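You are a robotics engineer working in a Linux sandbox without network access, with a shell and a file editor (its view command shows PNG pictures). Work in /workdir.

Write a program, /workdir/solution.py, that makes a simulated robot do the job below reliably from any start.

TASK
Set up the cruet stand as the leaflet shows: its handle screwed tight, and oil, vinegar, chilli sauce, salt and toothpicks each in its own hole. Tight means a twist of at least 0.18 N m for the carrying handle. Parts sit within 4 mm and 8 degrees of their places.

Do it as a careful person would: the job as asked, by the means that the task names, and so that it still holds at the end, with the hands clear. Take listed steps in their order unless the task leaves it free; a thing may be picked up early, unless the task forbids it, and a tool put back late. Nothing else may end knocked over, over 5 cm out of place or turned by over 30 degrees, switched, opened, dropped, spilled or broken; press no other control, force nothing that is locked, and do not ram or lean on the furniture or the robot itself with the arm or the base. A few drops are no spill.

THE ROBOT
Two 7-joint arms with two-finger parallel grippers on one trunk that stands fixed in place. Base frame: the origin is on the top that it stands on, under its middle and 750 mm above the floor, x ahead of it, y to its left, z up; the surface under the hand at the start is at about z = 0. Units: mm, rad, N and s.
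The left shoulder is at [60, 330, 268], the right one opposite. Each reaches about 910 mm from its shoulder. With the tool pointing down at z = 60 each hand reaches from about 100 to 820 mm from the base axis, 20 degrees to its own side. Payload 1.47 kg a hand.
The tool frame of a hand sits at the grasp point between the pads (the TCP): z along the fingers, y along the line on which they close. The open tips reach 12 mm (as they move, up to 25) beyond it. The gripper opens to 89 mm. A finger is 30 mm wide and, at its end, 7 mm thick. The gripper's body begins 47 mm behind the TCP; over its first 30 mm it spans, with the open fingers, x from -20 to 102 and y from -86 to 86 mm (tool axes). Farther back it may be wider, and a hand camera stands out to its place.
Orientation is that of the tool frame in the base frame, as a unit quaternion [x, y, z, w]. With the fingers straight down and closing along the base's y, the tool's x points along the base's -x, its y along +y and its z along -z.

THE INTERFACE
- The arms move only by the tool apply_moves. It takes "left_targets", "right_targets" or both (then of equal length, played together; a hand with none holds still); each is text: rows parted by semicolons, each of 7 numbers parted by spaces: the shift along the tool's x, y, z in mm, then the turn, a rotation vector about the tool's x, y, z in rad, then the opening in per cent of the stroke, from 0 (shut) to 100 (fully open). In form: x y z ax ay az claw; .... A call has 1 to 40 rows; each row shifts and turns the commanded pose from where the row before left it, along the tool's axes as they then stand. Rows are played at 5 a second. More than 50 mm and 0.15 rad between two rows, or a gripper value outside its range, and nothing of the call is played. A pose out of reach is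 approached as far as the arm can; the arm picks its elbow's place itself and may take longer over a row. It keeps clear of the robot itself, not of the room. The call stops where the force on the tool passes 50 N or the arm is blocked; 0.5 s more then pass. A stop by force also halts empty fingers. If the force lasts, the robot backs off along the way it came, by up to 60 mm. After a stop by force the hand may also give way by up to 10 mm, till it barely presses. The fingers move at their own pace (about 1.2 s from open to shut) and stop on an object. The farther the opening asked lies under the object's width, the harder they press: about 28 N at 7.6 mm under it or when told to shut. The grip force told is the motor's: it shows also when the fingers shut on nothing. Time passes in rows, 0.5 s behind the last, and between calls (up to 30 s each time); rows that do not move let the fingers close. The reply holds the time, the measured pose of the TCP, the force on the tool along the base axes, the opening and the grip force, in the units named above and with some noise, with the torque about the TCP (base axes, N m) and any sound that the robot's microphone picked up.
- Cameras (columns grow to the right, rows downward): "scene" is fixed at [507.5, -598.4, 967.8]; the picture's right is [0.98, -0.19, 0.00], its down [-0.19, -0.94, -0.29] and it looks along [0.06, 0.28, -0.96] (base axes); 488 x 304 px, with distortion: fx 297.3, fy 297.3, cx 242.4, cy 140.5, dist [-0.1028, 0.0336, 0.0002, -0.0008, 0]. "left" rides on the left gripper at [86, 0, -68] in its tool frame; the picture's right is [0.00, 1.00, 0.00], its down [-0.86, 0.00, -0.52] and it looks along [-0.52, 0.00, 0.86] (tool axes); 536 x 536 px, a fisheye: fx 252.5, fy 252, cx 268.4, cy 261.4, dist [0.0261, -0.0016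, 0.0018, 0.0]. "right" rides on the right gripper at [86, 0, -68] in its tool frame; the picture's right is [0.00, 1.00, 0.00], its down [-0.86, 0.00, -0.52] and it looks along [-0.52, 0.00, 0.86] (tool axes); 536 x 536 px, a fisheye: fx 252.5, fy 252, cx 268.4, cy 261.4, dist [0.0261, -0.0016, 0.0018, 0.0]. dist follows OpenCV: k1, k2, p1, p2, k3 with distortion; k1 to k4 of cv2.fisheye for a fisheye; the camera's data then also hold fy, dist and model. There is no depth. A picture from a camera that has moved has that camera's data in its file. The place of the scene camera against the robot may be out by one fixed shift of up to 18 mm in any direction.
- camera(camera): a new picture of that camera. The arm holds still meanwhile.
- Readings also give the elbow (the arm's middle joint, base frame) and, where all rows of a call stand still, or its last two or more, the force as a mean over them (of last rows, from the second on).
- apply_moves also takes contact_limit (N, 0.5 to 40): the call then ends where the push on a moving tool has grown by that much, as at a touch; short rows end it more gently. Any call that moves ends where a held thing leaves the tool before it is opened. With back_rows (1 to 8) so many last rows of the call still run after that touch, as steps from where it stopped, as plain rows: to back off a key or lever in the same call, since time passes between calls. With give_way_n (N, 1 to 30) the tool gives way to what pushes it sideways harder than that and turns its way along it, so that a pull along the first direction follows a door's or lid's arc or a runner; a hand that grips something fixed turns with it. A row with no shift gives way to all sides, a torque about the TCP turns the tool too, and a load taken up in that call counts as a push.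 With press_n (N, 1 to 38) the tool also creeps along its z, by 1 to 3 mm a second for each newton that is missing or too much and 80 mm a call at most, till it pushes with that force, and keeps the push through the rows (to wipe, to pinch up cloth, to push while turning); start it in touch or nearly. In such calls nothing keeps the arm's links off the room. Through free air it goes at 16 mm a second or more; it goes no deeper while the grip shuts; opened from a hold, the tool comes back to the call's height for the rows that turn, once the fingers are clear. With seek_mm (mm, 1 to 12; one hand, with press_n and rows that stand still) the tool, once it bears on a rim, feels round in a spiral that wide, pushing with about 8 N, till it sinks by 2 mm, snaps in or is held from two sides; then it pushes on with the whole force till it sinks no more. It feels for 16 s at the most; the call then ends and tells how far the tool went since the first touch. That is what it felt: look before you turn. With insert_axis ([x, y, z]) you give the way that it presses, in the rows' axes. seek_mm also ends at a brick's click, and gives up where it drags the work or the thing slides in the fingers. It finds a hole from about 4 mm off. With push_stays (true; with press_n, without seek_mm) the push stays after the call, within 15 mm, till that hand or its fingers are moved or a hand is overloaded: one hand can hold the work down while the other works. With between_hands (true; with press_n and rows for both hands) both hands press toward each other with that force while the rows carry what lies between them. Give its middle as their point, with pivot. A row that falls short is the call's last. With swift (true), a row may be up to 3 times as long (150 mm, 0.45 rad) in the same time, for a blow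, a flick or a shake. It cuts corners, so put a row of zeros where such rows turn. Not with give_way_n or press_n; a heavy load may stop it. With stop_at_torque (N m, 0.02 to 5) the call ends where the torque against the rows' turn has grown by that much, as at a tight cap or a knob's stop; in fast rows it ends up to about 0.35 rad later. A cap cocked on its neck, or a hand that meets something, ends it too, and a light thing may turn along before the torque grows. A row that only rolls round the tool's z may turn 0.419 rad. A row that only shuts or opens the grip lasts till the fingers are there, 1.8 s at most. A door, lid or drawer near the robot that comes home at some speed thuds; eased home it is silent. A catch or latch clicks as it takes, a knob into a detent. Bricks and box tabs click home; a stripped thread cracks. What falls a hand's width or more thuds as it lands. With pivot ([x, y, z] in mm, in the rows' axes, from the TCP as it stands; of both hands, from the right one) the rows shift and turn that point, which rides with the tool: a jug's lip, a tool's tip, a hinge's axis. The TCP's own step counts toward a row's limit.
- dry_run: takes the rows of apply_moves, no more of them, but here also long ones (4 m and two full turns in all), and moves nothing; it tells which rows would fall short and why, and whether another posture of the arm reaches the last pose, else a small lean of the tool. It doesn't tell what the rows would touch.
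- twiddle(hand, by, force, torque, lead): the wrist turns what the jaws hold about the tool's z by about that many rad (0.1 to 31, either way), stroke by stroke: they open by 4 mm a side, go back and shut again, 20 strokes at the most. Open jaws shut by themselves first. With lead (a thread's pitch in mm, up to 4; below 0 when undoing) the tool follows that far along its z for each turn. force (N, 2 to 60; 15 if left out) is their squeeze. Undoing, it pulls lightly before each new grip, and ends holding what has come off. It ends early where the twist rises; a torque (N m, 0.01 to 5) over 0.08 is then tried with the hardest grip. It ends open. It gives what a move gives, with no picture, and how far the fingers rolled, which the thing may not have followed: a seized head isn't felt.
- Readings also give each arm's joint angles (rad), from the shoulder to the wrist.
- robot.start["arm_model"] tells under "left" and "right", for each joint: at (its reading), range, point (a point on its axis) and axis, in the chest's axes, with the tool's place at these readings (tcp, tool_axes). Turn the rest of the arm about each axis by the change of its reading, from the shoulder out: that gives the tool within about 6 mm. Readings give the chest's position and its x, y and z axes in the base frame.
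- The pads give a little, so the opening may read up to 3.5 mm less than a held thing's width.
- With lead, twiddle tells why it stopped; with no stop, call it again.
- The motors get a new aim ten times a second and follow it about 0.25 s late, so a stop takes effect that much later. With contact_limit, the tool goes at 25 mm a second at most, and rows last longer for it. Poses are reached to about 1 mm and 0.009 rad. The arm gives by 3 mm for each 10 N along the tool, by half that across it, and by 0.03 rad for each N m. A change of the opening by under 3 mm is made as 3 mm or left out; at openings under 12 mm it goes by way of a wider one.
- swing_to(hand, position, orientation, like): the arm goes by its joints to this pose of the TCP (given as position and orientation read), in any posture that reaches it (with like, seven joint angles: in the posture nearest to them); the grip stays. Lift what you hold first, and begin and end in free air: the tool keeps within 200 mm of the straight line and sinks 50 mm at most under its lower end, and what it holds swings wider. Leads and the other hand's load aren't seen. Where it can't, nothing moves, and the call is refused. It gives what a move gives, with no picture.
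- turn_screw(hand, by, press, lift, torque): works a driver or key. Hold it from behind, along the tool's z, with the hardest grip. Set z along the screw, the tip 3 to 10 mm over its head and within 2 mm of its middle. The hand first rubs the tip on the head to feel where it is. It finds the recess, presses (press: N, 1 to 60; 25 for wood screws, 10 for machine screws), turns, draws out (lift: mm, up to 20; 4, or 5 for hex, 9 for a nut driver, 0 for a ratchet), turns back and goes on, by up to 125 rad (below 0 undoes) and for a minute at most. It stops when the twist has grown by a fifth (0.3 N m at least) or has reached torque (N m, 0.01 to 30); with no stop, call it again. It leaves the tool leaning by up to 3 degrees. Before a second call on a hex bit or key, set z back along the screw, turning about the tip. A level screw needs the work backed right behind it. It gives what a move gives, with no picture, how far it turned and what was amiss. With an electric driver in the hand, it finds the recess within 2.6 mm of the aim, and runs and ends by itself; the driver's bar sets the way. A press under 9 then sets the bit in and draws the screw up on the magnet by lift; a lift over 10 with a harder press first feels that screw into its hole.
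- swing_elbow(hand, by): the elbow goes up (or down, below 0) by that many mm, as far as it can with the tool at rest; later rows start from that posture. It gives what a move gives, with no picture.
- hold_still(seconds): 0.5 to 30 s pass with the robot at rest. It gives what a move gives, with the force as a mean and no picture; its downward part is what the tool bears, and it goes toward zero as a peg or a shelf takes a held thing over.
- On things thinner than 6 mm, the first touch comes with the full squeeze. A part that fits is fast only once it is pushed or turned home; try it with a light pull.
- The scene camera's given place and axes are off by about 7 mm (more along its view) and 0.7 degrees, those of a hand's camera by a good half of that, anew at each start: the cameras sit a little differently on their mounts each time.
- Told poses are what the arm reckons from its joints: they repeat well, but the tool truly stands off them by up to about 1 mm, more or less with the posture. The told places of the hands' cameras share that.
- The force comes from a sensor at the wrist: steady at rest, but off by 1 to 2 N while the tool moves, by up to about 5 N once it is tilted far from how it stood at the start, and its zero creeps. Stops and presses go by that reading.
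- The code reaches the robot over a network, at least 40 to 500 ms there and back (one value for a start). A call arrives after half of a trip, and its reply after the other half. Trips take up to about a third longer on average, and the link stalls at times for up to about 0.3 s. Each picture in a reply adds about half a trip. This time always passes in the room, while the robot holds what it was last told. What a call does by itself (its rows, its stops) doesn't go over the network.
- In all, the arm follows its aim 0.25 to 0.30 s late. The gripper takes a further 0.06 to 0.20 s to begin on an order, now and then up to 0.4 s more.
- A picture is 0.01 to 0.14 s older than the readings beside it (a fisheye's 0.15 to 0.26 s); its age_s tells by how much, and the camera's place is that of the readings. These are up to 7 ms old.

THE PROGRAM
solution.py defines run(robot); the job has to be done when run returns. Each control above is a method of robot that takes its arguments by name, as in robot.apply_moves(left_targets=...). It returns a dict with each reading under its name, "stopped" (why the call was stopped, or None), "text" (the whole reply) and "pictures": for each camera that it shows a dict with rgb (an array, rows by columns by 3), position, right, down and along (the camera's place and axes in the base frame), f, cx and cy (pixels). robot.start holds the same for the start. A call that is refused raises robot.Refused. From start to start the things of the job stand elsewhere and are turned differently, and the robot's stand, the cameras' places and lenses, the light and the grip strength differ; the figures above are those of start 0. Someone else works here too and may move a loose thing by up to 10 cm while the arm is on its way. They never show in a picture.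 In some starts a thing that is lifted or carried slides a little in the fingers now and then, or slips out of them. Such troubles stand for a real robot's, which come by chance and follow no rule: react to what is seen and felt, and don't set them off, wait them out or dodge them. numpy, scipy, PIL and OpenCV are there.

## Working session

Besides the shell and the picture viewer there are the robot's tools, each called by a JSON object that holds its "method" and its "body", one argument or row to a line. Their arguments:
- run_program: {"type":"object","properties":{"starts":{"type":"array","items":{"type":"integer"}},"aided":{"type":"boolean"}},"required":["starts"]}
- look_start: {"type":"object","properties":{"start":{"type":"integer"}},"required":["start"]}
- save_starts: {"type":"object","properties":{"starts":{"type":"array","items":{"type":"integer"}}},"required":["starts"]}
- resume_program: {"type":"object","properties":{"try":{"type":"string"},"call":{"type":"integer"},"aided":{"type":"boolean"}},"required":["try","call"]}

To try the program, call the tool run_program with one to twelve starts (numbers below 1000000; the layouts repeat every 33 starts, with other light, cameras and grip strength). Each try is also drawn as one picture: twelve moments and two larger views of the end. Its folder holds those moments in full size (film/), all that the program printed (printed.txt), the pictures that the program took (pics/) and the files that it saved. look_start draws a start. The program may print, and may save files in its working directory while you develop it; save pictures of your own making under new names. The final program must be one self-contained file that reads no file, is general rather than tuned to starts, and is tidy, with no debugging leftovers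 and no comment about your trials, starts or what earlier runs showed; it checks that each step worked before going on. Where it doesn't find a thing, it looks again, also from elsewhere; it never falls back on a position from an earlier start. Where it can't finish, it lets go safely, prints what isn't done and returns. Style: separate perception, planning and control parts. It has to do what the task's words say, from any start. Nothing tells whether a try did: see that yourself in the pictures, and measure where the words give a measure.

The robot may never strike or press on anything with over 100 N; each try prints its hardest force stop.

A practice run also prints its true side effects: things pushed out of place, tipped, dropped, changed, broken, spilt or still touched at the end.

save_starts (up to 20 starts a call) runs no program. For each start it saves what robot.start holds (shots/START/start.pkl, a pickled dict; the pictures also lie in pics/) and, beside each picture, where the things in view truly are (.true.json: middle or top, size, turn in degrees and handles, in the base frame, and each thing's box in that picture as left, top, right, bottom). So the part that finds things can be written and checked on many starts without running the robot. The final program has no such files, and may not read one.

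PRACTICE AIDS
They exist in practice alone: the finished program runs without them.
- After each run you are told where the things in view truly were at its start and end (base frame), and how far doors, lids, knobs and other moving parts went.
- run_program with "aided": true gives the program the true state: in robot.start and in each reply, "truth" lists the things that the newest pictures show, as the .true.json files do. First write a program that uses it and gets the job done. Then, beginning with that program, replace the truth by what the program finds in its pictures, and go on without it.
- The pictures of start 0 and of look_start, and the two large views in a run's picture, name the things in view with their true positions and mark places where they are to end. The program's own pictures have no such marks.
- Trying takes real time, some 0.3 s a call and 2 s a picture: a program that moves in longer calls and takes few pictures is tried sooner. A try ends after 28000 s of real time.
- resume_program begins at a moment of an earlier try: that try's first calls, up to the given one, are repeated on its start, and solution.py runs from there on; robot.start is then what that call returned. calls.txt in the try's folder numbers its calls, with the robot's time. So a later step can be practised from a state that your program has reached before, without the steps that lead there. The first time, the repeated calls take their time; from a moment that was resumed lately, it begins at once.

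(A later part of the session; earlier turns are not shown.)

```bash
cd /workdir && cat src/10_models.py src/45_worker.py
```

```text
"""Sets up the cruet stand as its leaflet shows: plate onto the base, handle screwed
tight, then oil and vinegar, then toothpicks, salt and chilli sauce into their holes.

The file has five parts: models, perception, planning, control, and the job itself.
Lengths are in mm and angles in rad; a pose is a 4 x 4 matrix in the robot's base frame.
"""
from collections import namedtuple
from contextlib import contextmanager, suppress
from functools import partial
from itertools import chain

import cv2
import numpy as np
from scipy.sparse.csgraph import dijkstra
from scipy.spatial import cKDTree
from scipy.spatial.transform import Rotation

# ======================================================================================
# MODELS: poses, the shapes of the things, the shape and joints of the robot
# ======================================================================================

X, Y, Z = np.eye(3)


def pose(position=(0, 0, 0), turn=(0, 0, 0)):
    """Pose, or stack of poses, from positions and rotation vectors."""
    position, turn = np.broadcast_arrays(np.asarray(position, float), np.asarray(turn, float))
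    result = np.zeros(position.shape[:-1] + (4, 4))
    rotation = Rotation.from_rotvec(turn.reshape(-1, 3).copy()).as_matrix()
    result[..., :3, :3] = rotation.reshape(position.shape[:-1] + (3, 3))
    result[..., :3, 3] = position
    result[..., 3, 3] = 1
    return result


def spin(angle, axis=Z):
    return pose(turn=np.multiply.outer(angle, axis))


def raised(frame, height):
    return pose(np.multiply.outer(height, Z)) @ frame


def inverse(frame):
    return np.linalg.inv(frame)


def place_of(frame):
    return frame[..., :3, 3]


def turn_of(frame):
    flat = Rotation.from_matrix(frame[..., :3, :3].reshape(-1, 3, 3)).as_rotvec()
    return flat.reshape(frame.shape[:-2] + (3,))


def heading(vector):
    return np.arctan2(vector[..., 1], vector[..., 0])


def lean_of(frame):
    """Angle between a frame's z and the vertical."""
    return np.arccos(np.clip(frame[..., 2, 2], -1, 1))


def is_lying(frame):
    return lean_of(frame) > 0.8


def transform(frame, points):
    return np.asarray(points, float) @ np.swapaxes(frame[..., :3, :3], -1, -2) + frame[..., None, :3, 3]


def length(vectors):
    return np.sqrt(np.sum(np.square(vectors), axis=-1))


def wrapped(angle, period=2 * np.pi):
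    return (angle + period / 2) % period - period / 2


def grid(*axes):
    return np.stack(np.meshgrid(*axes, indexing="ij"), -1).reshape(-1, len(axes))


def beads(start, end, radius, spacing):
    """Balls (x, y, z, radius) in a row."""
    count = int(np.ceil(length(np.subtract(end, start)) / spacing)) + 1
    return np.c_[np.linspace(start, end, count), np.full(count, radius)]


SPINS = spin(np.radians(np.arange(0, 360, 15)))


class Shape:
    """A union of boxes and turned parts, with upright bores.

    boxes: (low corner, high corner); turned: (x, y, [(z, radius), ...]), with an entry for
    every ring that shows, a label's edges too; bores: (x, y, radius, z of the rim).
    """

    def __init__(self, boxes=(), turned=(), bores=()):
        self.boxes = [np.array(box, float) for box in boxes]
        self.turned = [(np.array([x, y], float), np.array(profile, float)) for x, y, profile in turned]
        self.bores = bores
        self.round = not boxes
        corners = self.boxes + [np.array([[*(axis - p[:, 1].max()), p[0, 0]], [*(axis + p[:, 1].max()), p[-1, 0]]])
                                for axis, p in self.turned]
        self.low, self.high = np.min(np.vstack(corners), axis=0), np.max(np.vstack(corners), axis=0)
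        self.middle = (self.low + self.high) / 2
        self.radius, self.height = self.high[0], self.high[2]
        self._sharp = self._sharp_edges()
        self.balls = self._balls()

    def distance(self, points, reach=60.0):
        """Signed distance of points from the surface, counted up to reach."""
        result = np.full(points.shape[:-1], reach)
        near = np.all((points > self.low - reach) & (points < self.high + reach), axis=-1)
        points = points[near]
        best = np.full(len(points), reach)
        for low, high in self.boxes:
            best = np.minimum(best, self._corner(np.maximum(low - points, points - high)))
        for axis, profile in self.turned:
            out, z = length(points[:, :2] - axis), points[:, 2]
            for (z0, r0), (z1, r1) in zip(profile, profile[1:]):
                if z1 > z0:
                    beyond = np.c_[out - np.interp(z, (z0, z1), (r0, r1)), np.maximum(z0 - z, z - z1)]
                    best = np.minimum(best, self._corner(beyond))
        for x, y, radius, _ in self.bores:
            best = np.maximum(best, radius - length(points[:, :2] - (x, y)))
        result[near] = best
        return result

    def outline(self, eye):
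        """Points and directions of every edge and contour, hidden or not, as seen from eye."""
        pieces = [self._sharp]
        for axis, profile in self.turned:
            toward = eye[:2] - axis
            for (z0, r0), (z1, r1) in zip(profile, profile[1:]):
                if z1 - z0 < 3:
                    continue
                cosine = (r0 + (r1 - r0) / (z1 - z0) * (eye[2] - z0)) / (length(toward) + 1e-6)
                if abs(cosine) < 0.9:
                    for angle in heading(toward) + np.array([-1, 1]) * np.arccos(cosine):
                        out = np.array([np.cos(angle), np.sin(angle)])
                        pieces.append(self._line([*(axis + r0 * out), z0], [*(axis + r1 * out), z1], 4))
        edges = np.vstack(pieces)
        return edges[:, :3], edges[:, 3:]

    @staticmethod
    def _corner(beyond):
        return length(np.maximum(beyond, 0)) + np.minimum(beyond.max(axis=-1), 0)

    @staticmethod
    def _line(start, end, spacing):
        along = np.subtract(end, start)
        count = max(int(length(along) / spacing), 1)
        steps = (np.arange(count)[:, None] + 0.5) / count
        return np.c_[start + steps * along, np.tile(along / length(along), (count, 1))]

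    @staticmethod
    def _circle(x, y, radius, z):
        angle = np.linspace(0, 2 * np.pi, int(6 + 1.4 * radius), endpoint=False)
        cos, sin, zero = np.cos(angle), np.sin(angle), 0 * angle
        return np.c_[x + radius * cos, y + radius * sin, z + zero, -sin, cos, zero]

    def _sharp_edges(self):
        segments = []
        for low, high in self.boxes:
            corners = grid(*zip(low, high))
            segments += [(a, b) for a in corners for b in corners if np.sum(b > a) == 1 and np.all(b >= a)]
        pieces = [self._line(a, b, 7) for a, b in segments]
        pieces += [self._circle(*axis, radius, z) for axis, profile in self.turned for z, radius in profile]
        return np.vstack(pieces + [self._circle(*bore) for bore in self.bores])

    def _balls(self):
        """Balls that fill the shape, to check it for collisions while it is carried."""
        if self.round:
            profile = self.turned[0][1]
            z = np.linspace(self.radius, self.height - 8, 9)
            return np.c_[0 * z, 0 * z, z, np.interp(z, profile[:, 0], profile[:, 1])]
        low, high = self.boxes[0]
        radius = (high[2] - low[2]) / 2
        sheet = grid(*[np.linspace(low[i] + radius, high[i] - radius, count) for i, count in enumerate((11, 7))])
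        return np.c_[sheet, np.full((len(sheet), 2), radius)]


TABLE, LEAFLET, BASE, PLATE, HANDLE = "table", "leaflet", "base", "plate", "handle"
OIL, VINEGAR, CHILLI, SALT, TOOTHPICKS = "oil", "vinegar", "chilli sauce", "salt", "toothpicks"
CONDIMENTS = (OIL, VINEGAR, TOOTHPICKS, SALT, CHILLI)  # in the leaflet's order

# The leaflet's plan: where each condiment's hole lies in the plate, and its radius.
HOLES = {OIL: (-52, 24, 23.7), VINEGAR: (52, 24, 23.7), SALT: (-56, -32, 18.2),
         CHILLI: (0, -36, 17.7), TOOTHPICKS: (56, -32, 15.3)}
FLOOR_TOP, WALL_TOP, STUD_TOP = 14.0, 42.0, 74.0
PLATE_THICKNESS, BOSS_TOP = 8.0, 20.0
LEAFLET_LEAN = 0.5

# Where each part belongs: the plate on the base, and all others on the plate.
SEATS = {PLATE: pose(WALL_TOP * Z) @ SPINS[::12], HANDLE: pose(BOSS_TOP * Z) @ SPINS} \
    | {name: pose((*HOLES[name][:2], FLOOR_TOP - WALL_TOP)) @ SPINS for name in CONDIMENTS}

CRUET = Shape(turned=[(0, 0, [(1.5, 22.2), (38, 22.5), (69.3, 22.5), (98, 9), (108.5, 9), (108.5, 10.8),
                              (123.8, 10.8)])])
SHAPES = {
    BASE: Shape(boxes=[((-99.5, -60, 0), (99.5, 60, 12)), ((87.5, -55, 12), (99, 55, 41.3)),
                       ((-99, -55, 12), (-87.5, 55, 41.3))],
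                turned=[(0, 0, [(12, 8.8), (41, 8.8), (41, 3.4), (73.5, 3.4)]),
                        (-93, 0, [(41.3, 2.1), (49.5, 2.1)]), (93, 0, [(41.3, 2.1), (49.5, 2.1)])]),
    PLATE: Shape(boxes=[((-100, -60, 0), (100, 60, 8))], turned=[(0, 0, [(8, 11.8), (20, 11.8)])],
                 bores=[(*hole, 8) for hole in HOLES.values()] + [(-93, 0, 3.7, 8), (93, 0, 3.7, 8), (0, 0, 5.3, 20)]),
    HANDLE: Shape(turned=[(0, 0, [(0, 13.8), (16.3, 13.8), (16.3, 4.6), (75, 4.6), (81.5, 13.7), (104, 13.7),
                                  (110, 7)])]),
    OIL: CRUET,
    VINEGAR: CRUET,
    CHILLI: Shape(turned=[(0, 0, [(1.7, 16.3), (28.9, 16.6), (52.7, 16.6), (74.7, 9), (82.5, 9), (82.5, 10.8),
                                  (93.6, 10.8)])]),
    SALT: Shape(turned=[(0, 0, [(1.8, 16.9), (40, 17.1), (58, 17), (66, 17), (70, 12)])]),
    TOOTHPICKS: Shape(turned=[(0, 0, [(1.7, 14), (46, 14.2), (62, 14.2), (72, 14), (76.2, 9)])]),
    LEAFLET: Shape(boxes=[((-210, 0, -5), (210, 299, 0)), ((-150, 40, -110), (150, 170, 0))]),
}


def lying(name, x, y, direction):
    """Pose of a round thing on its side, with its middle over (x, y) and its top toward direction."""
    shape = SHAPES[name]
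    return pose((x, y, shape.radius), direction * Z) @ spin(np.pi / 2, Y) @ pose(-shape.middle)


def middle_of(name, frame):
    return transform(frame, [SHAPES[name].middle])[..., 0, :]


def balls_of(name, frame):
    balls = SHAPES[name].balls
    return np.c_[transform(frame, balls[:, :3]), balls[:, 3]]


def shift(name, before, after):
    """How far the farthest part of a thing has moved between two poses."""
    points = SHAPES[name].balls[:, :3]
    return length(transform(after, points) - transform(before, points)).max()


FULL_OPENING = 89.0
POINTING_DOWN = spin(np.pi, Y)
CAMERA_MOUNT = pose((86, 0, -68), -0.5435 * Y)


def fingertip(opening):
    """How far the tips reach past the TCP: the fingers swing on 55 mm links."""
    return np.sqrt(55.0 ** 2 - (opening / 2 - 9.0) ** 2) - 30.0


def hand_balls(opening):
    """Balls that fill the gripper, its camera and its fingers, in the tool frame."""
    pad, tip = opening / 2, fingertip(opening)
    finger = [beads((-12, pad + 3.5, tip - 3.7), (12, pad + 3.5, tip - 3.7), 4, 6),
              beads((0, pad + 13, tip - 48), (0, pad + 36, tip - 72), 13, 12)]
    finger += [beads((-10, pad + 6.5, tip - back), (10, pad + 6.5, tip - back), 6.5, 10) for back in (13, 22, 31, 40)]
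    finger = np.vstack(finger)
    return np.vstack([finger, finger * (1, -1, 1, 1),
                      beads((-10, -41, -59), (-10, 41, -59), 13, 14), beads((17, -41, -59), (17, 41, -59), 13, 14),
                      beads((3, -28, -85), (3, 28, -85), 28, 19), beads((3, -22, -115), (3, 22, -115), 33, 22),
                      beads((0, -14, -145), (0, 14, -145), 37, 28), beads((0, -15, -170), (0, 15, -170), 40, 30),
                      beads((-45, 0, -92), (-45, 0, -110), 21, 18), beads((45, 0, -116), (68, 0, -100), 11, 12),
                      [(90, 0, -83, 24)]])


class ArmModel:
    """Joints and bulk of one arm; all methods take stacks of postures."""

    # (link, start, end, radius), from the shoulder of the right arm when it stands straight up.
    CAPSULES = [(0, (0, 0, -268), (0, 0, 0), 50), (2, (0, 78, 0), (0, 78, 120), 52), (2, (0, 40, 135), (0, 0, 135), 50),
                (3, (0, 0, 175), (0, 0, 230), 46), (3, (52, 25, 293), (52, -20, 293), 48),
                (4, (52, -62, 293), (-25, -45, 380), 46), (4, (-25, -10, 380), (-25, 0, 490), 47),
                (5, (-25, -20, 530), (-25, -65, 580), 34), (5, (-25, -62, 610), (-25, -62, 640), 38),
                (6, (-25, 10, 635), (-101, 0, 625), 48), (6, (-101, 0, 660), (-101, 0, 700), 42)]

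    def __init__(self, start, side):
        told = start["arm_model"][side]
        chest = pose(start["chest position"])
        chest[:3, :3] = np.transpose(start["chest axes"])
        self.outward = 1.0 if side == "left" else -1.0
        self.limits = np.array(told["range"], float)
        self.points = transform(chest, told["point"])
        self.axes = np.array(told["axis"]) @ chest[:3, :3].T
        self.axes /= length(self.axes)[:, None]
        self.shoulder = self.points[0].copy()
        tool = pose(told["tcp"])
        tool[:3, :3] = Rotation.from_matrix(np.transpose(told["tool_axes"])).as_matrix()
        upright = self._links(-np.array(told["at"]))
        self.points = transform(upright[:7], self.points[:, None])[:, 0]
        self.axes = np.einsum("jab,jb->ja", upright[:7, :3, :3], self.axes)
        self.upright_tool = upright[7] @ chest @ tool
        self.senses = np.sign(self.axes.sum(axis=1))  # upright, the axes lie along z and y by turns
        rows = [(link, beads(a, b, radius, 35)) for link, a, b, radius in self.CAPSULES]
        self.ball_link = np.concatenate([[link] * len(balls) for link, balls in rows])
        balls = np.vstack([balls for _, balls in rows])
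        self.ball_centres, self.ball_radii = balls[:, :3] * (1, -self.outward, 1) + self.shoulder, balls[:, 3]

    def _links(self, joints):
        steps = pose(turn=joints[..., None] * self.axes)
        steps[..., :3, 3] = self.points - np.einsum("...jab,jb->...ja", steps[..., :3, :3], self.points)
        links = [np.broadcast_to(np.eye(4), joints.shape[:-1] + (4, 4))]
        for joint in range(7):
            links.append(links[-1] @ steps[..., joint, :, :])
        return np.stack(links, axis=-3)

    def tool(self, joints):
        return self._links(joints)[..., 7, :, :] @ self.upright_tool

    def centres(self, joints):
        """Centres of the balls that fill the arm."""
        links = self._links(joints)[..., self.ball_link, :, :]
        return np.einsum("...kab,kb->...ka", links[..., :3, :3], self.ball_centres) + place_of(links)

    def solve(self, targets, joints, rounds=40):
        """Postures near the given ones that reach the targets, and whether they do."""
        scale = 300.0
        joints = np.array(np.broadcast_to(joints, targets.shape[:-2] + (7,)))
        for _ in range(rounds):
            links = self._links(joints)
            tool = links[..., 7, :, :] @ self.upright_tool
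            error = np.concatenate([(place_of(targets) - place_of(tool)) / scale, turn_of(targets @ inverse(tool))], -1)
            reached = length(error) < 2e-3
            if reached.all():
                break
            axes = np.einsum("...jab,jb->...ja", links[..., :7, :3, :3], self.axes)
< truncated lines 330-390 >
....planner = None
        self.load = self.origin = None  # what is in the fingers, and the pose that it was taken from
        self.twist = 0.0  # that the handle has borne

    # ---- getting about

    def use(self, side):
        self.arm = self.arms[side]
        self.planner = Planner(self.arm.model, self.room)
        self.planner.confine(self.arm.joints)
        self.planner.avoid(next(arm for arm in self.arms.values() if arm is not self.arm).balls())

    def travel(self, options):
        """Goes to the head of the first way that can be reached and followed; returns its option."""
        failed = []
        for option in options:
            if len(failed) < 8 and all(length((option.joints - other)[:3]) > 0.5 for other in failed):
                route = self.planner.route(self.arm.joints, option.joints, self.arm.width, self.load)
                arrived = route is not None and all(self.swing(posture) for posture in route)
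                if arrived and (len(option.way) == 1 or self.arm.can_glide(option.way[-1])):
                    return option
                failed.append(option.joints)
        raise self.upset("no clear way was found")

    def swing(self, posture):
        arrived = self.arm.swing(posture)
        self.check_load()
        return arrived

    def glide(self, target, **options):
        self.arm.glide(target, **options)
        self.check_load()
        if length(place_of(self.arm.tool) - place_of(target)) > 3.5:
            raise self.upset("the hand was stopped on its way")

    def rise(self):
        height = max(TRAVEL_HEIGHT - self.arm.tool[2, 3], 0)
        if self.load:
            height = max(height, UNSEEN_HEIGHT + 20 - (self.arm.tool @ self.load.grip)[2, 3])
        if height > 5:
            self.arm.glide(raised(self.arm.tool, height), contact_limit=10)
            self.check_load()

    # ---- looking

    def view_of(self, picture, *more_balls):
        balls = np.vstack([arm.balls() for arm in self.arms.values()] + list(more_balls))
        return View(picture, balls, self.tracker.mount_error)

    def view(self, past_load=False):
        picture = self.arm.picture()
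        self.check_load()
        if past_load and self.load:
            return self.view_of(picture, balls_of(self.load.name, self.things[self.load.name]))
        return self.view_of(picture)

    def view_from(self, target, distance, slant, turn):
        """A picture of a point, from as near the wanted viewpoint as the arm can get."""
        wanted = distance, slant, heading(target - self.arm.model.shoulder) + self.arm.model.outward * turn
        offsets = [0, 60, 130], [0, -0.25, 0.25], np.radians([0, -30, 30, -60, 60, -100, 100, -140, 140, 180])
        tools = viewpoints(target, *[value + np.array(offset) for value, offset in zip(wanted, offsets)])
        costs = np.abs(grid(*offsets)) @ (0.04, 5, 4)
        self.travel(self.planner.stations(tools, self.arm.joints, self.arm.width, self.load, costs))
        return self.view(past_load=True)

    def views_of_stand(self):
        """Close pictures from three sides."""
        stand = self.tracker.stand
        target, distance = place_of(self.things[stand]) + 20 * Z, 230 if stand == BASE else 270
        return [self.view_from(target, distance, 0.45, turn) for turn in (3.6, 1.8, 0)]

    def prepare(self):
        """Finds the leaflet, which faces the work, and moves the other arm out of the way."""
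        views = [self.view_of(picture) for picture in self.robot.start["pictures"].values()]
        for _ in range(4):
            leaflet = find_leaflet(views)
            if leaflet is not None:
                break
            for arm in self.arms.values():
                arm.glide(raised(arm.tool, max(380 - arm.tool[2, 3], 0)), contact_limit=5)
                arm.roll_by(wrapped(arm.roll + 1.7, 5.6) - arm.roll, 0.3)
                views.append(self.view_of(arm.picture()))
        else:
            raise Setback("the leaflet is nowhere to be seen")
        self.things[LEAFLET] = leaflet
        side, idle = ("left", "right") if leaflet[1, 2] > 0 else ("right", "left")
        self.use(idle)
        self.planner.outer_limit = 600
        spots = pose(grid([330, 400], self.arm.model.outward * np.array([260, 330]), [430]))
        parks = (spots[:, None] @ SPINS[::3] @ POINTING_DOWN).reshape(-1, 4, 4)
        self.travel(self.planner.stations(parks, self.arm.joints, self.arm.width))
        self.use(side)

    def survey(self):
        """Finds all things anew. Those that aren't seen anywhere drop out of self.things."""
        self.room.uncertain = True
        views = []
        for least_support, stops in SURVEYS:
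            for along, ahead, turn in stops:
                target = self.tracker.before_leaflet([self.arm.model.outward * along], [ahead])[0]
                views.append(self.view_from(target, 430, 0.3, turn))
            missing = self.tracker.find_all(views, least_support, self.load and self.load.name)
            if not missing:
                break
        self.planner.confine(self.arm.joints)
        if self.tracker.stand in missing:
            raise Setback(f"the {self.tracker.stand} is nowhere to be seen")
        if self.room.ground is None:
            self.room.ground = np.array([middle_of(name, frame) * (1, 1, 0)
                                         for name, frame in self.things.items() if name != LEAFLET])
        self.room.uncertain = False
        if self.tracker.stand == BASE:
            views += self.views_of_stand()
            self.expect(views[-1:], BASE)
            frames = {name: frame for name, frame in self.things.items() if name != LEAFLET}
            self.things.update({name: seen.frame for name, seen in self.tracker.calibrate(views, frames).items()})
        self.needs_survey = False

    def upset(self, what):
        """A setback after which the room has to be surveyed again."""
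        self.needs_survey = True
        return Setback(what)

    def expect(self, views, name, within=10.0):
        """Measures a thing where it was seen last."""
        before = self.things[name]
        seen = self.tracker.confirm(views, name, resting(name, before, 4))
        if not seen or shift(name, before, self.things[name]) > within:
            raise self.upset(f"the {name} is no longer where it was")

    def look(self, name=None):
        """Measures the load in the fingers and the named thing, and sees that the others are still there."""
        view = self.view()
        held = self.load and self.load.name
        if held:
            if not self.tracker.confirm([view], held, pinched(self.things[held], self.arm.tool)):
                raise BadGrip(f"the {held} has shifted too far in the fingers")
            self.load = Load(held, inverse(self.arm.tool) @ self.things[held])
        if name:
            self.expect([view], name)
        for other in self.tracker.loose() if held != PLATE else ():
            if other in self.things and other not in (name, held) and self.tracker.is_gone(view, other):
                raise self.upset(f"the {other} is no longer where it was")

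    def verify(self, name):
        """Sees that a part sits in its place, from here or else from other sides."""
        for look in (lambda: [self.view()], self.views_of_stand):
            views = look()
            if self.tracker.confirm(views, PLATE, resting(PLATE, self.things[PLATE], 4)) \
                    and self.tracker.sits_in_place(views, name):
                return
        if name != PLATE:
            self.tracker.assembled.remove(name)
        raise self.upset(f"the {name} isn't seen in its place")

    # ---- handling

    def check_load(self):
        if self.load:
            name = self.load.name
            self.things[name] = self.arm.tool @ self.load.grip
            if self.arm.width < 3:
                self.load = None
                del self.things[name]
                raise self.upset(f"the {name} is not in the fingers")

    def transfers(self, name, choices):
        """Ways to take a thing to the first workable choice of seats. Finds out which neighbour is to blame if there is none."""
        def planned():
            return next(filter(None, (self.planner.transfers(name, seats, self.arm.joints) for seats in choices)), [])

        transfers = planned()
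        if transfers:
            return transfers
        sites = np.array([middle_of(site, self.things[site]) for site in (name, BASE)])
        neighbours = {other: self.things[other] for other in CONDIMENTS + (HANDLE,)
                      if other in self.things and other not in (name, *self.tracker.assembled)}
        try:
            for other in sorted(neighbours, key=lambda other: length(sites - place_of(neighbours[other])).min()):
                del self.things[other]
                if planned():
                    raise Blocked(other)
        finally:
            self.things.update(neighbours)
        raise self.upset(f"the {name} can't be reached")

    def take_hold(self, name, *choices):
        """Grips a thing by sight, so that it can go to one of the seats of the first workable choice."""
        transfers = self.transfers(name, choices)
        option = self.travel([transfer.pick for transfer in transfers])
        self.arm.set_opening(next(transfer.opening for transfer in transfers if transfer.pick is option))
        grip = inverse(option.way[-1]) @ self.things[name]
        self.look(name)
        self.glide(raised(self.things[name] @ inverse(grip), 45), contact_limit=6)
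        self.look(name)
        self.glide(self.things[name] @ inverse(grip), contact_limit=4)
        self.origin = self.things[name]
        self.arm.set_opening(0)
        self.load = Load(name, inverse(self.arm.tool) @ self.things[name])
        self.check_load()
        return option.way

    def pick_up(self, name, *choices):
        way = self.take_hold(name, *choices)
        self.glide(raised(self.arm.tool, way[0, 2, 3] - way[-1, 2, 3]), stride=12)
        self.look()

    def carry(self, *choices):
        """Takes the load to above one of the seats of the first workable choice; returns that seat."""
        for seats in choices:
            placings = self.planner.placings(self.load, seats, self.arm.joints)
            if placings:
                return seats[self.travel(placings).index]
        raise BadGrip(f"the {self.load.name} can't be put down as it is held")

    def hover(self, seat, height):
        """Brings the load to a height above a seat, if the hand has room there as the load now sits in it."""
        if not np.isfinite(self.planner.landings(self.load, seat[None], margin=-1)[1][0]):
            raise Setback(f"the {self.load.name} has slid in the fingers")
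        self.glide(raised(seat, height) @ inverse(self.load.grip), contact_limit=6)

    def lower(self, seat):
        """Lowers the load until it is borne; returns how far above the seat it then is."""
        self.arm.feel_down(raised(seat, -8) @ inverse(self.load.grip), enough=9.5)
        return self.height_above(seat)

    def height_above(self, seat):
        self.check_load()
        return self.things[self.load.name][2, 3] - seat[2, 3]

    def let_go(self):
        load, self.load = self.load, None
        self.withdraw(release_opening(load))

    def withdraw(self, opening):
        self.arm.set_opening(opening)
        self.arm.glide(raised(self.arm.tool, max(70, TRAVEL_HEIGHT - self.arm.tool[2, 3])), contact_limit=8)

    def table_seats(self, name, near):
        """Where a thing may be put on the table: standing if it can be, else lying."""
        if name == PLATE:
            return []
        toward = heading(self.arm.model.shoulder - self.room.ground.mean(axis=0))
        attitudes = [np.eye(4)], [lying(name, 0, 0, toward + turn) for turn in (-0.9, 0, 0.9)]
        return [self.room.free_seats(name, middle_of(name, near), attitude) for attitude in attitudes]

    def set_down(self, blind=False):
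        """Puts the load on the table, at a free place or else where it came from."""
        name = self.load.name
        seat = self.carry(*self.table_seats(name, self.origin), *raised(self.origin, [[0], [3], [7]]))
        for _ in range(0 if blind else 2):
            self.look()
            self.hover(seat, 15)
        if self.lower(seat) > 10:
            raise self.upset(f"something is in the way of the {name}")
        self.let_go()
        self.things[name] = seat

    def insert(self, rim, leeway):
        """Lowers the load into the stand, which it enters at the height rim above its seat.

        Returns the seat and how far above it the load has stopped.
        """
        stand = self.tracker.stand
        seat = inverse(self.things[stand]) @ self.carry(self.things[stand] @ SEATS[self.load.name])
        for _ in range(2):
            self.look(stand if stand == PLATE else None)  # the plate in the hand hides the base
            self.hover(self.things[stand] @ seat, rim + 8)
        seat = self.things[stand] @ seat
        height = self.lower(seat)
        if leeway < height < rim + 3:
            self.arm.seek_down()
            height = self.height_above(seat)
        return seat, height

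    @contextmanager
    def holding_knob(self):
        """Holds the mounted handle by its knob; gives the angle by which the hand can roll."""
        options, sweeps = self.planner.strokes(self.arm.joints)
        option = self.travel(options)
        grip = inverse(self.things[PLATE]) @ option.way[-1]
        self.arm.set_opening(KNOB_OPENING)
        self.look(PLATE)
        try:
            self.glide(self.things[PLATE] @ grip, contact_limit=4)
            self.arm.set_opening(0)
            if abs(self.arm.width - 2 * SHAPES[HANDLE].radius) > 5:
                self.tracker.assembled.remove(HANDLE)
                raise self.upset("the handle's knob is not in the fingers")
            yield sweeps[option.index]
        finally:
            self.withdraw(KNOB_OPENING)

    # ---- mending

    def recover(self, trouble):
        """Gets clear after a setback, and rid of a load that is badly held or blocks the view."""
        self.rise()
        if self.load and (isinstance(trouble, BadGrip) or self.load.name == PLATE):
            self.needs_survey = True
            self.room.uncertain = False
            self.set_down(blind=True)
        if isinstance(trouble, Blocked):
            self.pick_up(trouble.blocker, *self.table_seats(trouble.blocker, self.things[trouble.blocker]))
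            self.set_down()

    def leave_off(self):
        """Frees the hand without dropping anything, and lifts it clear."""
        if self.load:
            with suppress(Setback, self.robot.Refused):
                self.recover(BadGrip())
        if self.load:
            self.arm.feel_down(raised(self.arm.tool, -self.arm.tool[2, 3]), enough=0)
            self.let_go()
        if self.arm:
            self.rise()
```

```bash
cd /workdir && sed -n 325,369p src/10_models.py; sed -n 1,25p src/45_worker.py; cat src/40_control.py
```

```text
            error = np.concatenate([(place_of(targets) - place_of(tool)) / scale, turn_of(targets @ inverse(tool))], -1)
            reached = length(error) < 2e-3
            if reached.all():
                break
            axes = np.einsum("...jab,jb->...ja", links[..., :7, :3, :3], self.axes)
            points = np.einsum("...jab,jb->...ja", links[..., :7, :3, :3], self.points) + links[..., :7, :3, 3]
            slope = np.concatenate([np.cross(axes, place_of(tool)[..., None, :] - points) / scale, axes], -1)
            gram = np.swapaxes(slope, -1, -2) @ slope + 2e-3 * np.eye(6)
            step = (slope @ np.linalg.solve(gram, error[..., None]))[..., 0]
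            joints += step / np.maximum(1, length(step) / 0.6)[..., None]
        return joints, reached

    def slack(self, joints):
        """Distance of the tightest joint from its end."""
        return np.minimum(joints - self.limits[:, 0], self.limits[:, 1] - joints).min(axis=-1)

    @staticmethod
    def awkwardness(joints):
        """Grows toward a stretched elbow, a straight wrist and a far twisted forearm."""
        return 8 * np.exp((0.5 - joints[..., 3]) / 0.2) + 5 * np.exp(-np.abs(joints[..., 5]) / 0.25) \
            + 0.3 * joints[..., 4] ** 2

    def guesses(self, targets):
        """Rough postures for each target, with the elbow swung round and the shoulder either way."""
        wrist = place_of(targets) - 200 * targets[:, :3, 2] - self.shoulder
        joints = np.tile([0, -0.2, 0, 2.0, 0, 0, 0], (len(targets), 1))
        joints[:, 0] = self.senses[0] * heading(wrist)
        joints = self.solve(targets, self._aimed(joints, targets), 6)[0]
        swivels = np.linspace(-1.4, 1.4, 9)[:, None] * (wrist / length(wrist)[:, None])[:, None]
        shoulder = self._angles(pose(turn=swivels) @ self._links(joints)[:, None, 3], 0)
        shoulder = np.concatenate([shoulder, wrapped(shoulder * (1, -1, 1) + (np.pi, 0, np.pi))], axis=1)
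        joints = np.repeat(joints[:, None], shoulder.shape[1], axis=1)
        joints[..., :3] = shoulder
        return self._aimed(joints, targets[:, None])

    def _aimed(self, joints, targets):
        """The postures with the wrist set so that the tool is turned like the targets."""
        forearm = self._links(joints)[..., 4, :, :]
        return np.concatenate([joints[..., :4], self._angles(inverse(forearm) @ targets @ inverse(self.upright_tool), 4)], -1)

    def _angles(self, frame, first):
        """Angles by which three joints in a row give a frame's turn."""
        senses = self.senses[first:first + 3]
        bend = senses[1] * frame[..., :2, 2], -senses[1] * frame[..., 2, :2]
        return np.stack([senses[0] * heading(bend[0]), lean_of(frame), -senses[2] * heading(bend[1])], axis=-1)


# The usual round of looks and a wider one: the share of a thing's outline that has to be seen,
# and the viewpoints as (along the leaflet, ahead of it, turn of the hand).
SURVEYS = (
    (0.58, [(260, 230, 0.3), (0, 300, 1.2), (-240, 220, 2.0), (-150, 280, 3.6), (220, 280, 3.0)]),
    (0.45, [(380, 120, 1.5), (300, 400, 0.5), (0, 420, 0.0), (-320, 340, 0.6), (-340, 60, 1.3), (0, 120, 2.5)]),
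)


class Worker:
    """Looks, picks and places with the arm on whose side the things are."""

    def __init__(self, robot):
        self.robot = robot
        self.arms = {side: Arm(robot, side) for side in ("left", "right")}
        self.tracker = Tracker()
        self.things = self.tracker.things
        self.room = Room(self.things)
        self.needs_survey = True
        self.arm = self.planner = None
        self.load = self.origin = None  # what is in the fingers, and the pose that it was taken from
        self.twist = 0.0  # that the handle has borne

    # ---- getting about


# ======================================================================================
# CONTROL: one arm, its gripper and its camera
# ======================================================================================

class Setback(Exception):
    """A step didn't work; a fresh look and another go may mend it."""


class BadGrip(Setback):
    """The load has to be put down and taken anew."""


class Blocked(Setback):
    """Another thing has to be put aside first."""

    def __init__(self, blocker):
        super().__init__(f"the {blocker} is in the way")
        self.blocker = blocker


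class Arm:
    def __init__(self, robot, side):
        self.robot, self.side = robot, side
        self.model = ArmModel(robot.start, side)
        self.opening = FULL_OPENING
        self._read(robot.start)

    def _read(self, reply):
        def reading(name):
            return np.array(reply[f"{self.side}_{name}"], float)

        self.tool = pose(reading("position"), Rotation.from_quat(reading("orientation")).as_rotvec())
        self.joints, self.width = reading("joint angles"), float(reading("width"))
        self.torque, self.stopped = reading("torque"), reply.get("stopped")

    def balls(self):
        hand = hand_balls(self.width)
        return np.vstack([np.c_[self.model.centres(self.joints), self.model.ball_radii],
                          np.c_[transform(self.tool, hand[:, :3]), hand[:, 3]]])

    def _targets(self, steps):
        claw = np.clip(100 * self.opening / FULL_OPENING, 0, 100)
        rows = [" ".join(f"{value:.5f}" for value in (*place_of(step), *turn_of(step), claw)) for step in steps]
        return {f"{self.side}_targets": ";".join(rows)}

    def _play(self, steps, **options):
        self._read(self.robot.apply_moves(**self._targets(steps), **options))

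    def _straight(self, target, stride, turn):
        """Equal steps along a straight line from the tool's pose to the target."""
        change = inverse(self.tool) @ target
        count = np.clip(np.ceil(max(length(place_of(change)) / stride, length(turn_of(change)) / turn)), 1, 40)
        share = np.linspace(0, 1, int(count) + 1)[:, None]
        path = pose(share * place_of(change), share * turn_of(change))
        return inverse(path[:-1]) @ path[1:]

    def can_glide(self, target):
        return "fall short" not in self.robot.dry_run(**self._targets(self._straight(target, 25, 0.1)))["text"]

    def glide(self, target, stride=20.0, turn=0.1, **options):
        """Moves the tool in a straight line."""
        self._play(self._straight(target, stride, turn), **options)

    def feel_down(self, target, enough):
        """Lowers the tool toward the target until something bears it, or until it stops near enough.

        A brief rub on the way doesn't end the move.
        """
        for _ in range(6):
            height = self.tool[2, 3]
            self.glide(target, stride=2.5, contact_limit=4)
            if self.tool[2, 3] < target[2, 3] + enough or self.tool[2, 3] > height - 1.5:
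                return

    def seek_down(self):
        """Feels round for the hole on whose rim the load has caught, and presses it in."""
        self.stay(2, press_n=8, seek_mm=3, insert_axis=(-self.tool[2, :3]).tolist())

    def stay(self, rows, **options):
        self._play([np.eye(4)] * rows, **options)

    def swing(self, joints):
        """Goes straight in joint space, in short swings; tells whether it got there."""
        pieces = int(np.ceil(np.max(np.abs(joints - self.joints) / (0.9, 0.6, 0.9, 0.7, 1.2, 1.0, 2.5))))
        for posture in np.linspace(self.joints, joints, pieces + 1)[1:]:
            tool = self.model.tool(posture)
            try:
                self._read(self.robot.swing_to(hand=self.side, position=place_of(tool).tolist(), like=posture.tolist(),
                                               orientation=Rotation.from_matrix(tool[:3, :3]).as_quat().tolist()))
            except self.robot.Refused:
                return False
            if self.stopped or np.max(np.abs(self.joints - posture)) > 0.25:
                return False
        return True

    def set_opening(self, opening):
        if opening != self.opening:
            self.opening = opening
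            self.stay(1)

    @property
    def roll(self):
        """Turn of the last joint about the tool's z."""
        return self.model.senses[6] * self.joints[6]

    def roll_by(self, angle, step, **options):
        count = int(np.ceil(abs(angle) / step)) or 1
        self._play([spin(angle / count)] * count, **options)

    def settle(self):
        self._read(self.robot.hold_still(seconds=0.5))

    def picture(self):
        self.settle()
        return self.robot.camera(camera=self.side)["pictures"][self.side]
```

```bash
cd /workdir && cat src/30_planning.py
```

```text
# ======================================================================================
# PLANNING: grasps, viewpoints, postures and routes that keep clear of everything
# ======================================================================================

UNSEEN_HEIGHT = 135.0  # no loose thing on the table is taller
TRAVEL_HEIGHT = 180.0  # of the TCP, where it turns from going across to going down
KNOB_OPENING = 44.0  # of the fingers, to pass over the handle's knob

# Where along its axis a thing is pinched when it stands, and where when it lies.
PINCH_HEIGHTS = {PLATE: ([22], []), HANDLE: ([94], [93, 48, 36, 60, 8]), OIL: ([112], [55]), VINEGAR: ([112], [55]),
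                 CHILLI: ([88], [40]), SALT: ([60], [44]), TOOTHPICKS: ([64], [48])}

Grasp = namedtuple("Grasp", "handicap tool width")  # tool: its pose in the thing's frame
Load = namedtuple("Load", "name grip")  # grip: the thing's pose in the tool frame
Option = namedtuple("Option", "cost index way joints")  # joints: the posture at the way's first pose
Transfer = namedtuple("Transfer", "cost pick opening")


def grasps(name, lies):
    """Ways to pinch a thing, the best first. With no pitch the hand comes from the thing's top."""
    shape = SHAPES[name]
    if lies:
        pitches = [45, 32, 58, 70, 82, 92, 105, 120, 135]
    else:
        pitches = {HANDLE: [0], PLATE: [0, 12, 24]}.get(name, [0, 12, 24, 36, 48])
    found = []
    for rank, height in enumerate(PINCH_HEIGHTS[name][int(lies)]):
        width = 2 * np.interp(height, *shape.turned[0][1].T)
        for pitch in np.radians(sorted({*pitches, *np.negative(pitches)})):
            slant = np.cos(pitch) * np.sign(pitch)
            pinch = (10.5 * slant, 0, fingertip(width) - shape.radius / 2) if lies else (0, 0, fingertip(width) - 12)
            lift = 15 * abs(np.sin(pitch)) if name == PLATE else 0  # keeps the fingers' corners off the plate
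            tool = pose((height + lift) * Z) @ POINTING_DOWN @ spin(pitch, Y) @ pose(np.negative(pinch))
            if not lies or width > shape.radius or abs(slant) < 0.6:  # on the stem, the thick ends are in the way
                found.append(Grasp(6 * abs(abs(pitch) - np.radians(pitches[0])) + rank + 3 * lift, tool, width))
    return sorted(found, key=lambda grasp: grasp.handicap)


def grasp_turns(name):
    """Turns about a thing's axis at which it may be pinched. The plate's boss holds still only on its eight flats."""
    return spin(np.radians(np.arange(22.5, 360, 45))) if name == PLATE else SPINS


def release_opening(load):
    """How far the fingers open to let go of a load and to pass its top."""
    profile = SHAPES[load.name].turned[0][1]
    passed = profile[:, 0] > min(inverse(load.grip)[2, 3] - 25, profile[-2, 0] - 1)
    return 2 * profile[passed, 1].max() + 12


def downward(targets, least_drop):
    """Ways straight down to each target, as a few poses from the top to the target."""
    drop = np.maximum(least_drop, TRAVEL_HEIGHT - targets[:, 2, 3])
    return raised(targets[:, None], np.multiply.outer(drop, [1, 0.7, 0.45, 0.25, 0.1, 0]))


def viewpoints(target, distances, slants, bearings):
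    """Tool poses from which the hand camera looks at a point, slanted from straight down."""
    distance, slant, bearing = grid(distances, slants, bearings).T
    camera = pose(target) @ spin(bearing) @ POINTING_DOWN @ spin(-slant, Y) @ pose(np.multiply.outer(distance, -Z))
    return camera @ spin(-0.12, Y) @ inverse(CAMERA_MOUNT)


def risk(gap, scale=8.0):
    return np.where(gap < 0, np.inf, 12 * np.exp(-np.maximum(gap, 0) / scale))


class Room:
    """What is known to stand around the robot."""

    def __init__(self, things):
        self.things = things
        self.uncertain = True  # if so, anything may stand anywhere on the table
        self.ground = None  # places that are known to be on the table

    def distance(self, points, ignore=()):
        result = length(points[..., :2]) - 45  # the trunk
        if TABLE not in ignore:
            result = np.minimum(result, points[..., 2] - (UNSEEN_HEIGHT if self.uncertain else 0))
        for name, frame in self.things.items():
            if name not in ignore:
                margin = 12 if name == LEAFLET else 0
                result = np.minimum(result, SHAPES[name].distance(transform(inverse(frame), points), 100.0) - margin)
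        return result

    def free_seats(self, name, near, attitudes):
        """The roomiest places on the table for a round thing in one of the attitudes, in all its turns."""
        between = self.ground[:, None] + np.multiply.outer([0.2, 0.35, 0.5], self.ground - self.ground[:, None])
        spots = pose(np.vstack([near * (1, 1, 0), between.reshape(-1, 3)]))
        seats = (spots[:, None] @ attitudes).reshape(-1, 4, 4)
        axes = transform(seats, np.outer([0.1, 0.5, 1.0, 1.6], SHAPES[name].height * Z))
        room = self.distance(axes, (name, TABLE)).min(axis=1) - SHAPES[name].radius
        remote = 0.04 * length(axes[:, 1] - near) + 0.07 * length(axes[:, 1] - self.ground.mean(axis=0))
        chosen = []
        for index in np.argsort(remote - np.minimum(room, 65)):
            if len(chosen) < 4 and room[index] > 8 and np.all(length(axes[chosen, 2] - axes[index, 2]) > 60):
                chosen.append(index)
        return (seats[chosen, None] @ SPINS).reshape(-1, 4, 4)


class Planner:
    """Plans for one arm, while the other one rests."""

    def __init__(self, model, room):
        self.model, self.room = model, room
        self.other_arm = None
        self.outer_limit = np.inf
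        self.first_range = model.limits[0].copy()
        self.random = np.random.default_rng(0)

    def avoid(self, balls):
        self.other_arm = cKDTree(balls[:, :3])

    def confine(self, joints):
        """Limits the first joint to the range in which the shoulder's bulge passes the leaflet."""
        bulge = np.argmax(self.model.ball_link == 2)
        for end, limit in enumerate(self.first_range):
            postures = np.linspace(joints, np.r_[limit, joints[1:]], 100)
            gap = self.room.distance(self.model.centres(postures)[:, bulge], (TABLE,)) - self.model.ball_radii[bulge]
            blocked = gap < min(gap[0] - 1, 5)
            self.model.limits[0, end] = postures[np.argmax(blocked), 0] if blocked.any() else limit

    def _gap(self, centres, radii, ignore=()):
        distance = np.minimum(self.room.distance(centres, ignore), centres[..., 0] + 250)
        distance = np.minimum(distance, self.outer_limit - self.model.outward * centres[..., 1])
        distance = np.minimum(distance, self.other_arm.query(centres, distance_upper_bound=160)[0] - 55)
        return (distance - radii).min(axis=-1)

    def hand_gap(self, tools, opening, ignore=()):
        balls = hand_balls(opening)
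        return self._gap(transform(tools, balls[:, :3]), balls[:, 3], ignore)

    def load_gap(self, tools, load, ignore=()):
        balls = SHAPES[load.name].balls
        return self._gap(transform(tools @ load.grip, balls[:, :3]), balls[:, 3], (load.name, *ignore))

    def arm_gap(self, joints, load=None):
        """Least distance of the arm's links from the room and from each other."""
        link, radii = self.model.ball_link, self.model.ball_radii
        centres = self.model.centres(joints)
        gap = self._gap(centres[..., link > 0, :], radii[link > 0], (load.name,) if load else ()) - 5
        hand = hand_balls(FULL_OPENING / 2)
        hand = hand[(hand[:, 3] > 20) | (hand[:, 3] < 5)]
        if load:
            hand = np.vstack([hand, balls_of(*load)[::2]])
        pairs = [(transform(self.model.tool(joints), hand[:, :3]), hand[:, 3], link < 5),
                 (centres[..., link > 4, :], radii[link > 4], link < 3)]
        for near, near_radii, far in pairs:
            apart = length(near[..., None, :] - centres[..., None, far, :]) - near_radii[:, None] - radii[far]
            gap = np.minimum(gap, apart.min(axis=(-1, -2)) + 5)
        return gap

    def options(self, ways, costs, joints, load=None, keep=16, reserve=0.06):
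        """The ways that the arm can follow, each with its postures, cheapest first."""
        chosen = np.argsort(costs)[:keep]
        chosen = chosen[np.isfinite(costs[chosen])]
        if not len(chosen):
            return []
        guesses = self.model.guesses(ways[chosen, 0])
        guesses = np.concatenate([guesses, np.broadcast_to(joints, (len(chosen), 1, 7))], axis=1)
        index = np.repeat(chosen, guesses.shape[1])
        guesses = guesses.reshape(-1, 7)
        hopeful = self.model.slack(guesses) > -0.2
        index = index[hopeful]
        posture, reached = self.model.solve(ways[index, 0], guesses[hopeful], 20)
        usable = reached & (self.model.slack(wrapped(posture)) > 0)
        first, index = wrapped(posture)[usable], index[usable]
        if not len(index):
            return []
        posture, reached, gap, slack = first, True, np.inf, np.inf
        for stage in range(ways.shape[1]):
            posture, arrived = self.model.solve(ways[index, stage], posture, 12)
            reached &= arrived
            gap = np.minimum(gap, self.arm_gap(posture, load))
            slack = np.minimum(slack, self.model.slack(posture))
        cost = costs[index] + risk(gap, 12) + risk(slack - reserve, 0.12) + 0.5 * self.travel(joints, first)
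        cost = np.where(reached, cost + self.model.awkwardness(posture), np.inf)
        return [Option(cost[i], index[i], ways[index[i]], first[i]) for i in np.argsort(cost) if np.isfinite(cost[i])]

    @staticmethod
    def travel(start, end):
        return length((end - start) * (1, 1, 0.8, 0.8, 0.4, 0.4, 0.25))

    def stations(self, tools, joints, opening, load=None, costs=0.0):
        """Options for standing in free air at one of these poses."""
        gap = self.hand_gap(tools, opening, (load.name,) if load else ())
        if load:
            gap = np.minimum(gap, self.load_gap(tools, load))
            costs = costs + 20 * np.maximum(lean_of(tools @ load.grip) - 0.4, 0)
        return self.options(tools[:, None], costs + risk(gap - 15, 15), joints, load, keep=40)

    def picks(self, name, targets, opening, joints):
        ways = downward(targets, 70)
        beside = self.hand_gap(ways, opening, (name, TABLE)).min(axis=1)
        touch = np.minimum(self.hand_gap(ways, opening).min(axis=1), self.hand_gap(targets, 30, self.room.things) - 1)
        load = Load(name, inverse(targets[0]) @ self.room.things[name])
        return self.options(ways, risk(beside - 2) + np.where(touch > 0.3, 0, np.inf), joints, load)

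    def landings(self, load, seats, margin):
        """The ways down that put the load on the seats, and how cramped each is for the hand."""
        ways = downward(seats @ inverse(load.grip), 95)
        beside = self.hand_gap(ways, release_opening(load), (load.name, TABLE)).min(axis=1)
        touch = self.hand_gap(ways[:, -1], release_opening(load), (load.name,))
        return ways, risk(beside - 1 - margin) + np.where(touch > margin, 0, np.inf)

    def placings(self, load, seats, joints, margin=0.3):
        return self.options(*self.landings(load, seats, margin), joints, load)

    def transfers(self, name, seats, joints):
        """Ways to pick a thing up so that it can be put on one of the seats, cheapest first."""
        frame = self.room.things[name]
        found = []
        for grasp in grasps(name, is_lying(frame)):
            if any(transfer.cost < grasp.handicap + 6 for transfer in found):
                break
            targets = frame @ grasp_turns(name) @ grasp.tool
            onward = {}
            for spare, cramped in ((30, 0), (18, 2), (11, 5)):
                picks = self.picks(name, targets, grasp.width + spare, joints)
                for pick in picks[:60]:
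                    key = None if SHAPES[name].round else pick.index
                    if key not in onward:
                        load = Load(name, inverse(targets[pick.index]) @ frame)
                        placings = self.placings(load, seats, pick.joints, margin=1.5)
                        onward[key] = placings[0].cost if placings else np.inf
                    cost = pick.cost + onward[key] + cramped + grasp.handicap
                    if np.isfinite(cost):
                        found.append(Transfer(cost, pick, grasp.width + spare))
                if picks and picks[0].cost < 5:
                    break
        return sorted(found, key=lambda transfer: transfer.cost)

    def strokes(self, joints):
        """Options for coming down on the handle's knob, and how far the hand can roll on from each."""
        start, sweep = grid(np.radians(np.arange(0, 360, 30)), [4.5, 3.0, 1.5]).T
        grips = self.room.things[HANDLE] @ spin(start) @ grasps(HANDLE, lies=False)[0].tool
        rolls = grips[:, None] @ spin(np.outer(sweep, np.linspace(0, 1, 10)))
        ways = np.hstack([raised(grips, 70)[:, None], rolls])
        costs = risk(self.hand_gap(ways, KNOB_OPENING, (HANDLE,)).min(axis=1)) + 20 / sweep
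        options = self.options(ways, costs, joints, keep=len(ways), reserve=0.25)
        return [option._replace(way=option.way[:2]) for option in options], sweep

    def route(self, start, goal, opening, load=None):
        """Postures to swing through from start to goal, or None."""
        ignore = (load.name,) if load else ()
        lean = lean_of(self.model.tool(np.array([start, goal])) @ load.grip).max() if load else 0

        def gaps(joints):
            tools = self.model.tool(joints)
            gap = np.minimum(self.arm_gap(joints, load), self.hand_gap(tools, opening, ignore))
            if load:
                tipped = (lean_of(tools @ load.grip) > lean + 0.3) & (lean < 0.6)
                gap = np.where(tipped, -100, np.minimum(gap, self.load_gap(tools, load)))
            return gap

        def clear(joints, margin):
            needed = np.minimum(*[gap - 3 + 40 * self.travel(joints, end) for gap, end in zip(at_ends, (start, goal))])
            return gaps(joints) >= np.minimum(margin, needed)

        def passable(a, b, margin):
            return clear(np.linspace(a, b, int(self.travel(a, b) / 0.035) + 3), margin).all()

        at_ends = gaps(np.array([start, goal]))
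        if passable(start, goal, 25):
            return [goal]
        for margin, scatter in ((25, 0.5), (18, 1.0), (8, 1.0), (3, 1.3)):
            between = self._postures_between(start, goal, scatter)
            nodes = np.vstack([start, goal, between[clear(between, margin + 3)]])
            edges = self.travel(nodes[:, None], nodes) ** 1.3 + 0.25
            checked = set()
            for _ in range(150):
                before = dijkstra(edges, indices=0, return_predecessors=True)[1]
                if before[1] < 0:
                    break
                path = [1]
                while path[0] != 0:
                    path.insert(0, before[path[0]])
                for a, b in set(zip(path, path[1:])) - checked:
                    if not passable(nodes[a], nodes[b], margin):
                        edges[a, b] = edges[b, a] = 0
                        break
                    checked.add((a, b))
                else:
                    return list(nodes[path[1:]])
        return None

    def _postures_between(self, start, goal, scatter, count=120):
        share = np.clip(self.random.uniform(-0.25, 1.25, (count, 1)), 0, 1)
        first, last = self.model.tool(np.array([start, goal]))
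        joints = start + share * (goal - start)
        tools = self.model.tool(joints)
        upright = (1 - share) * first[:3, 2] + share * last[:3, 2]
        tools = pose(turn=np.cross(tools[:, :3, 2], upright) * (lean_of(first @ inverse(last)) < 0.3)) @ tools
        tools[:, :3, 3] = place_of(self.model.tool(joints)) + scatter * self.random.normal(size=(count, 3)) * (60, 60, 0)
        tools[:, 2, 3] = first[2, 3] + share[:, 0] * (last[2, 3] - first[2, 3]) + self.random.uniform(0, 220 * scatter, count)
        nudge = scatter * self.random.normal(size=(count, 1)) * (0.7, 0, -0.7, 0, 0, 0, 0)
        joints, reached = self.model.solve(tools, joints + nudge)
        return joints[reached & (self.model.slack(joints) > 0.05)]
```

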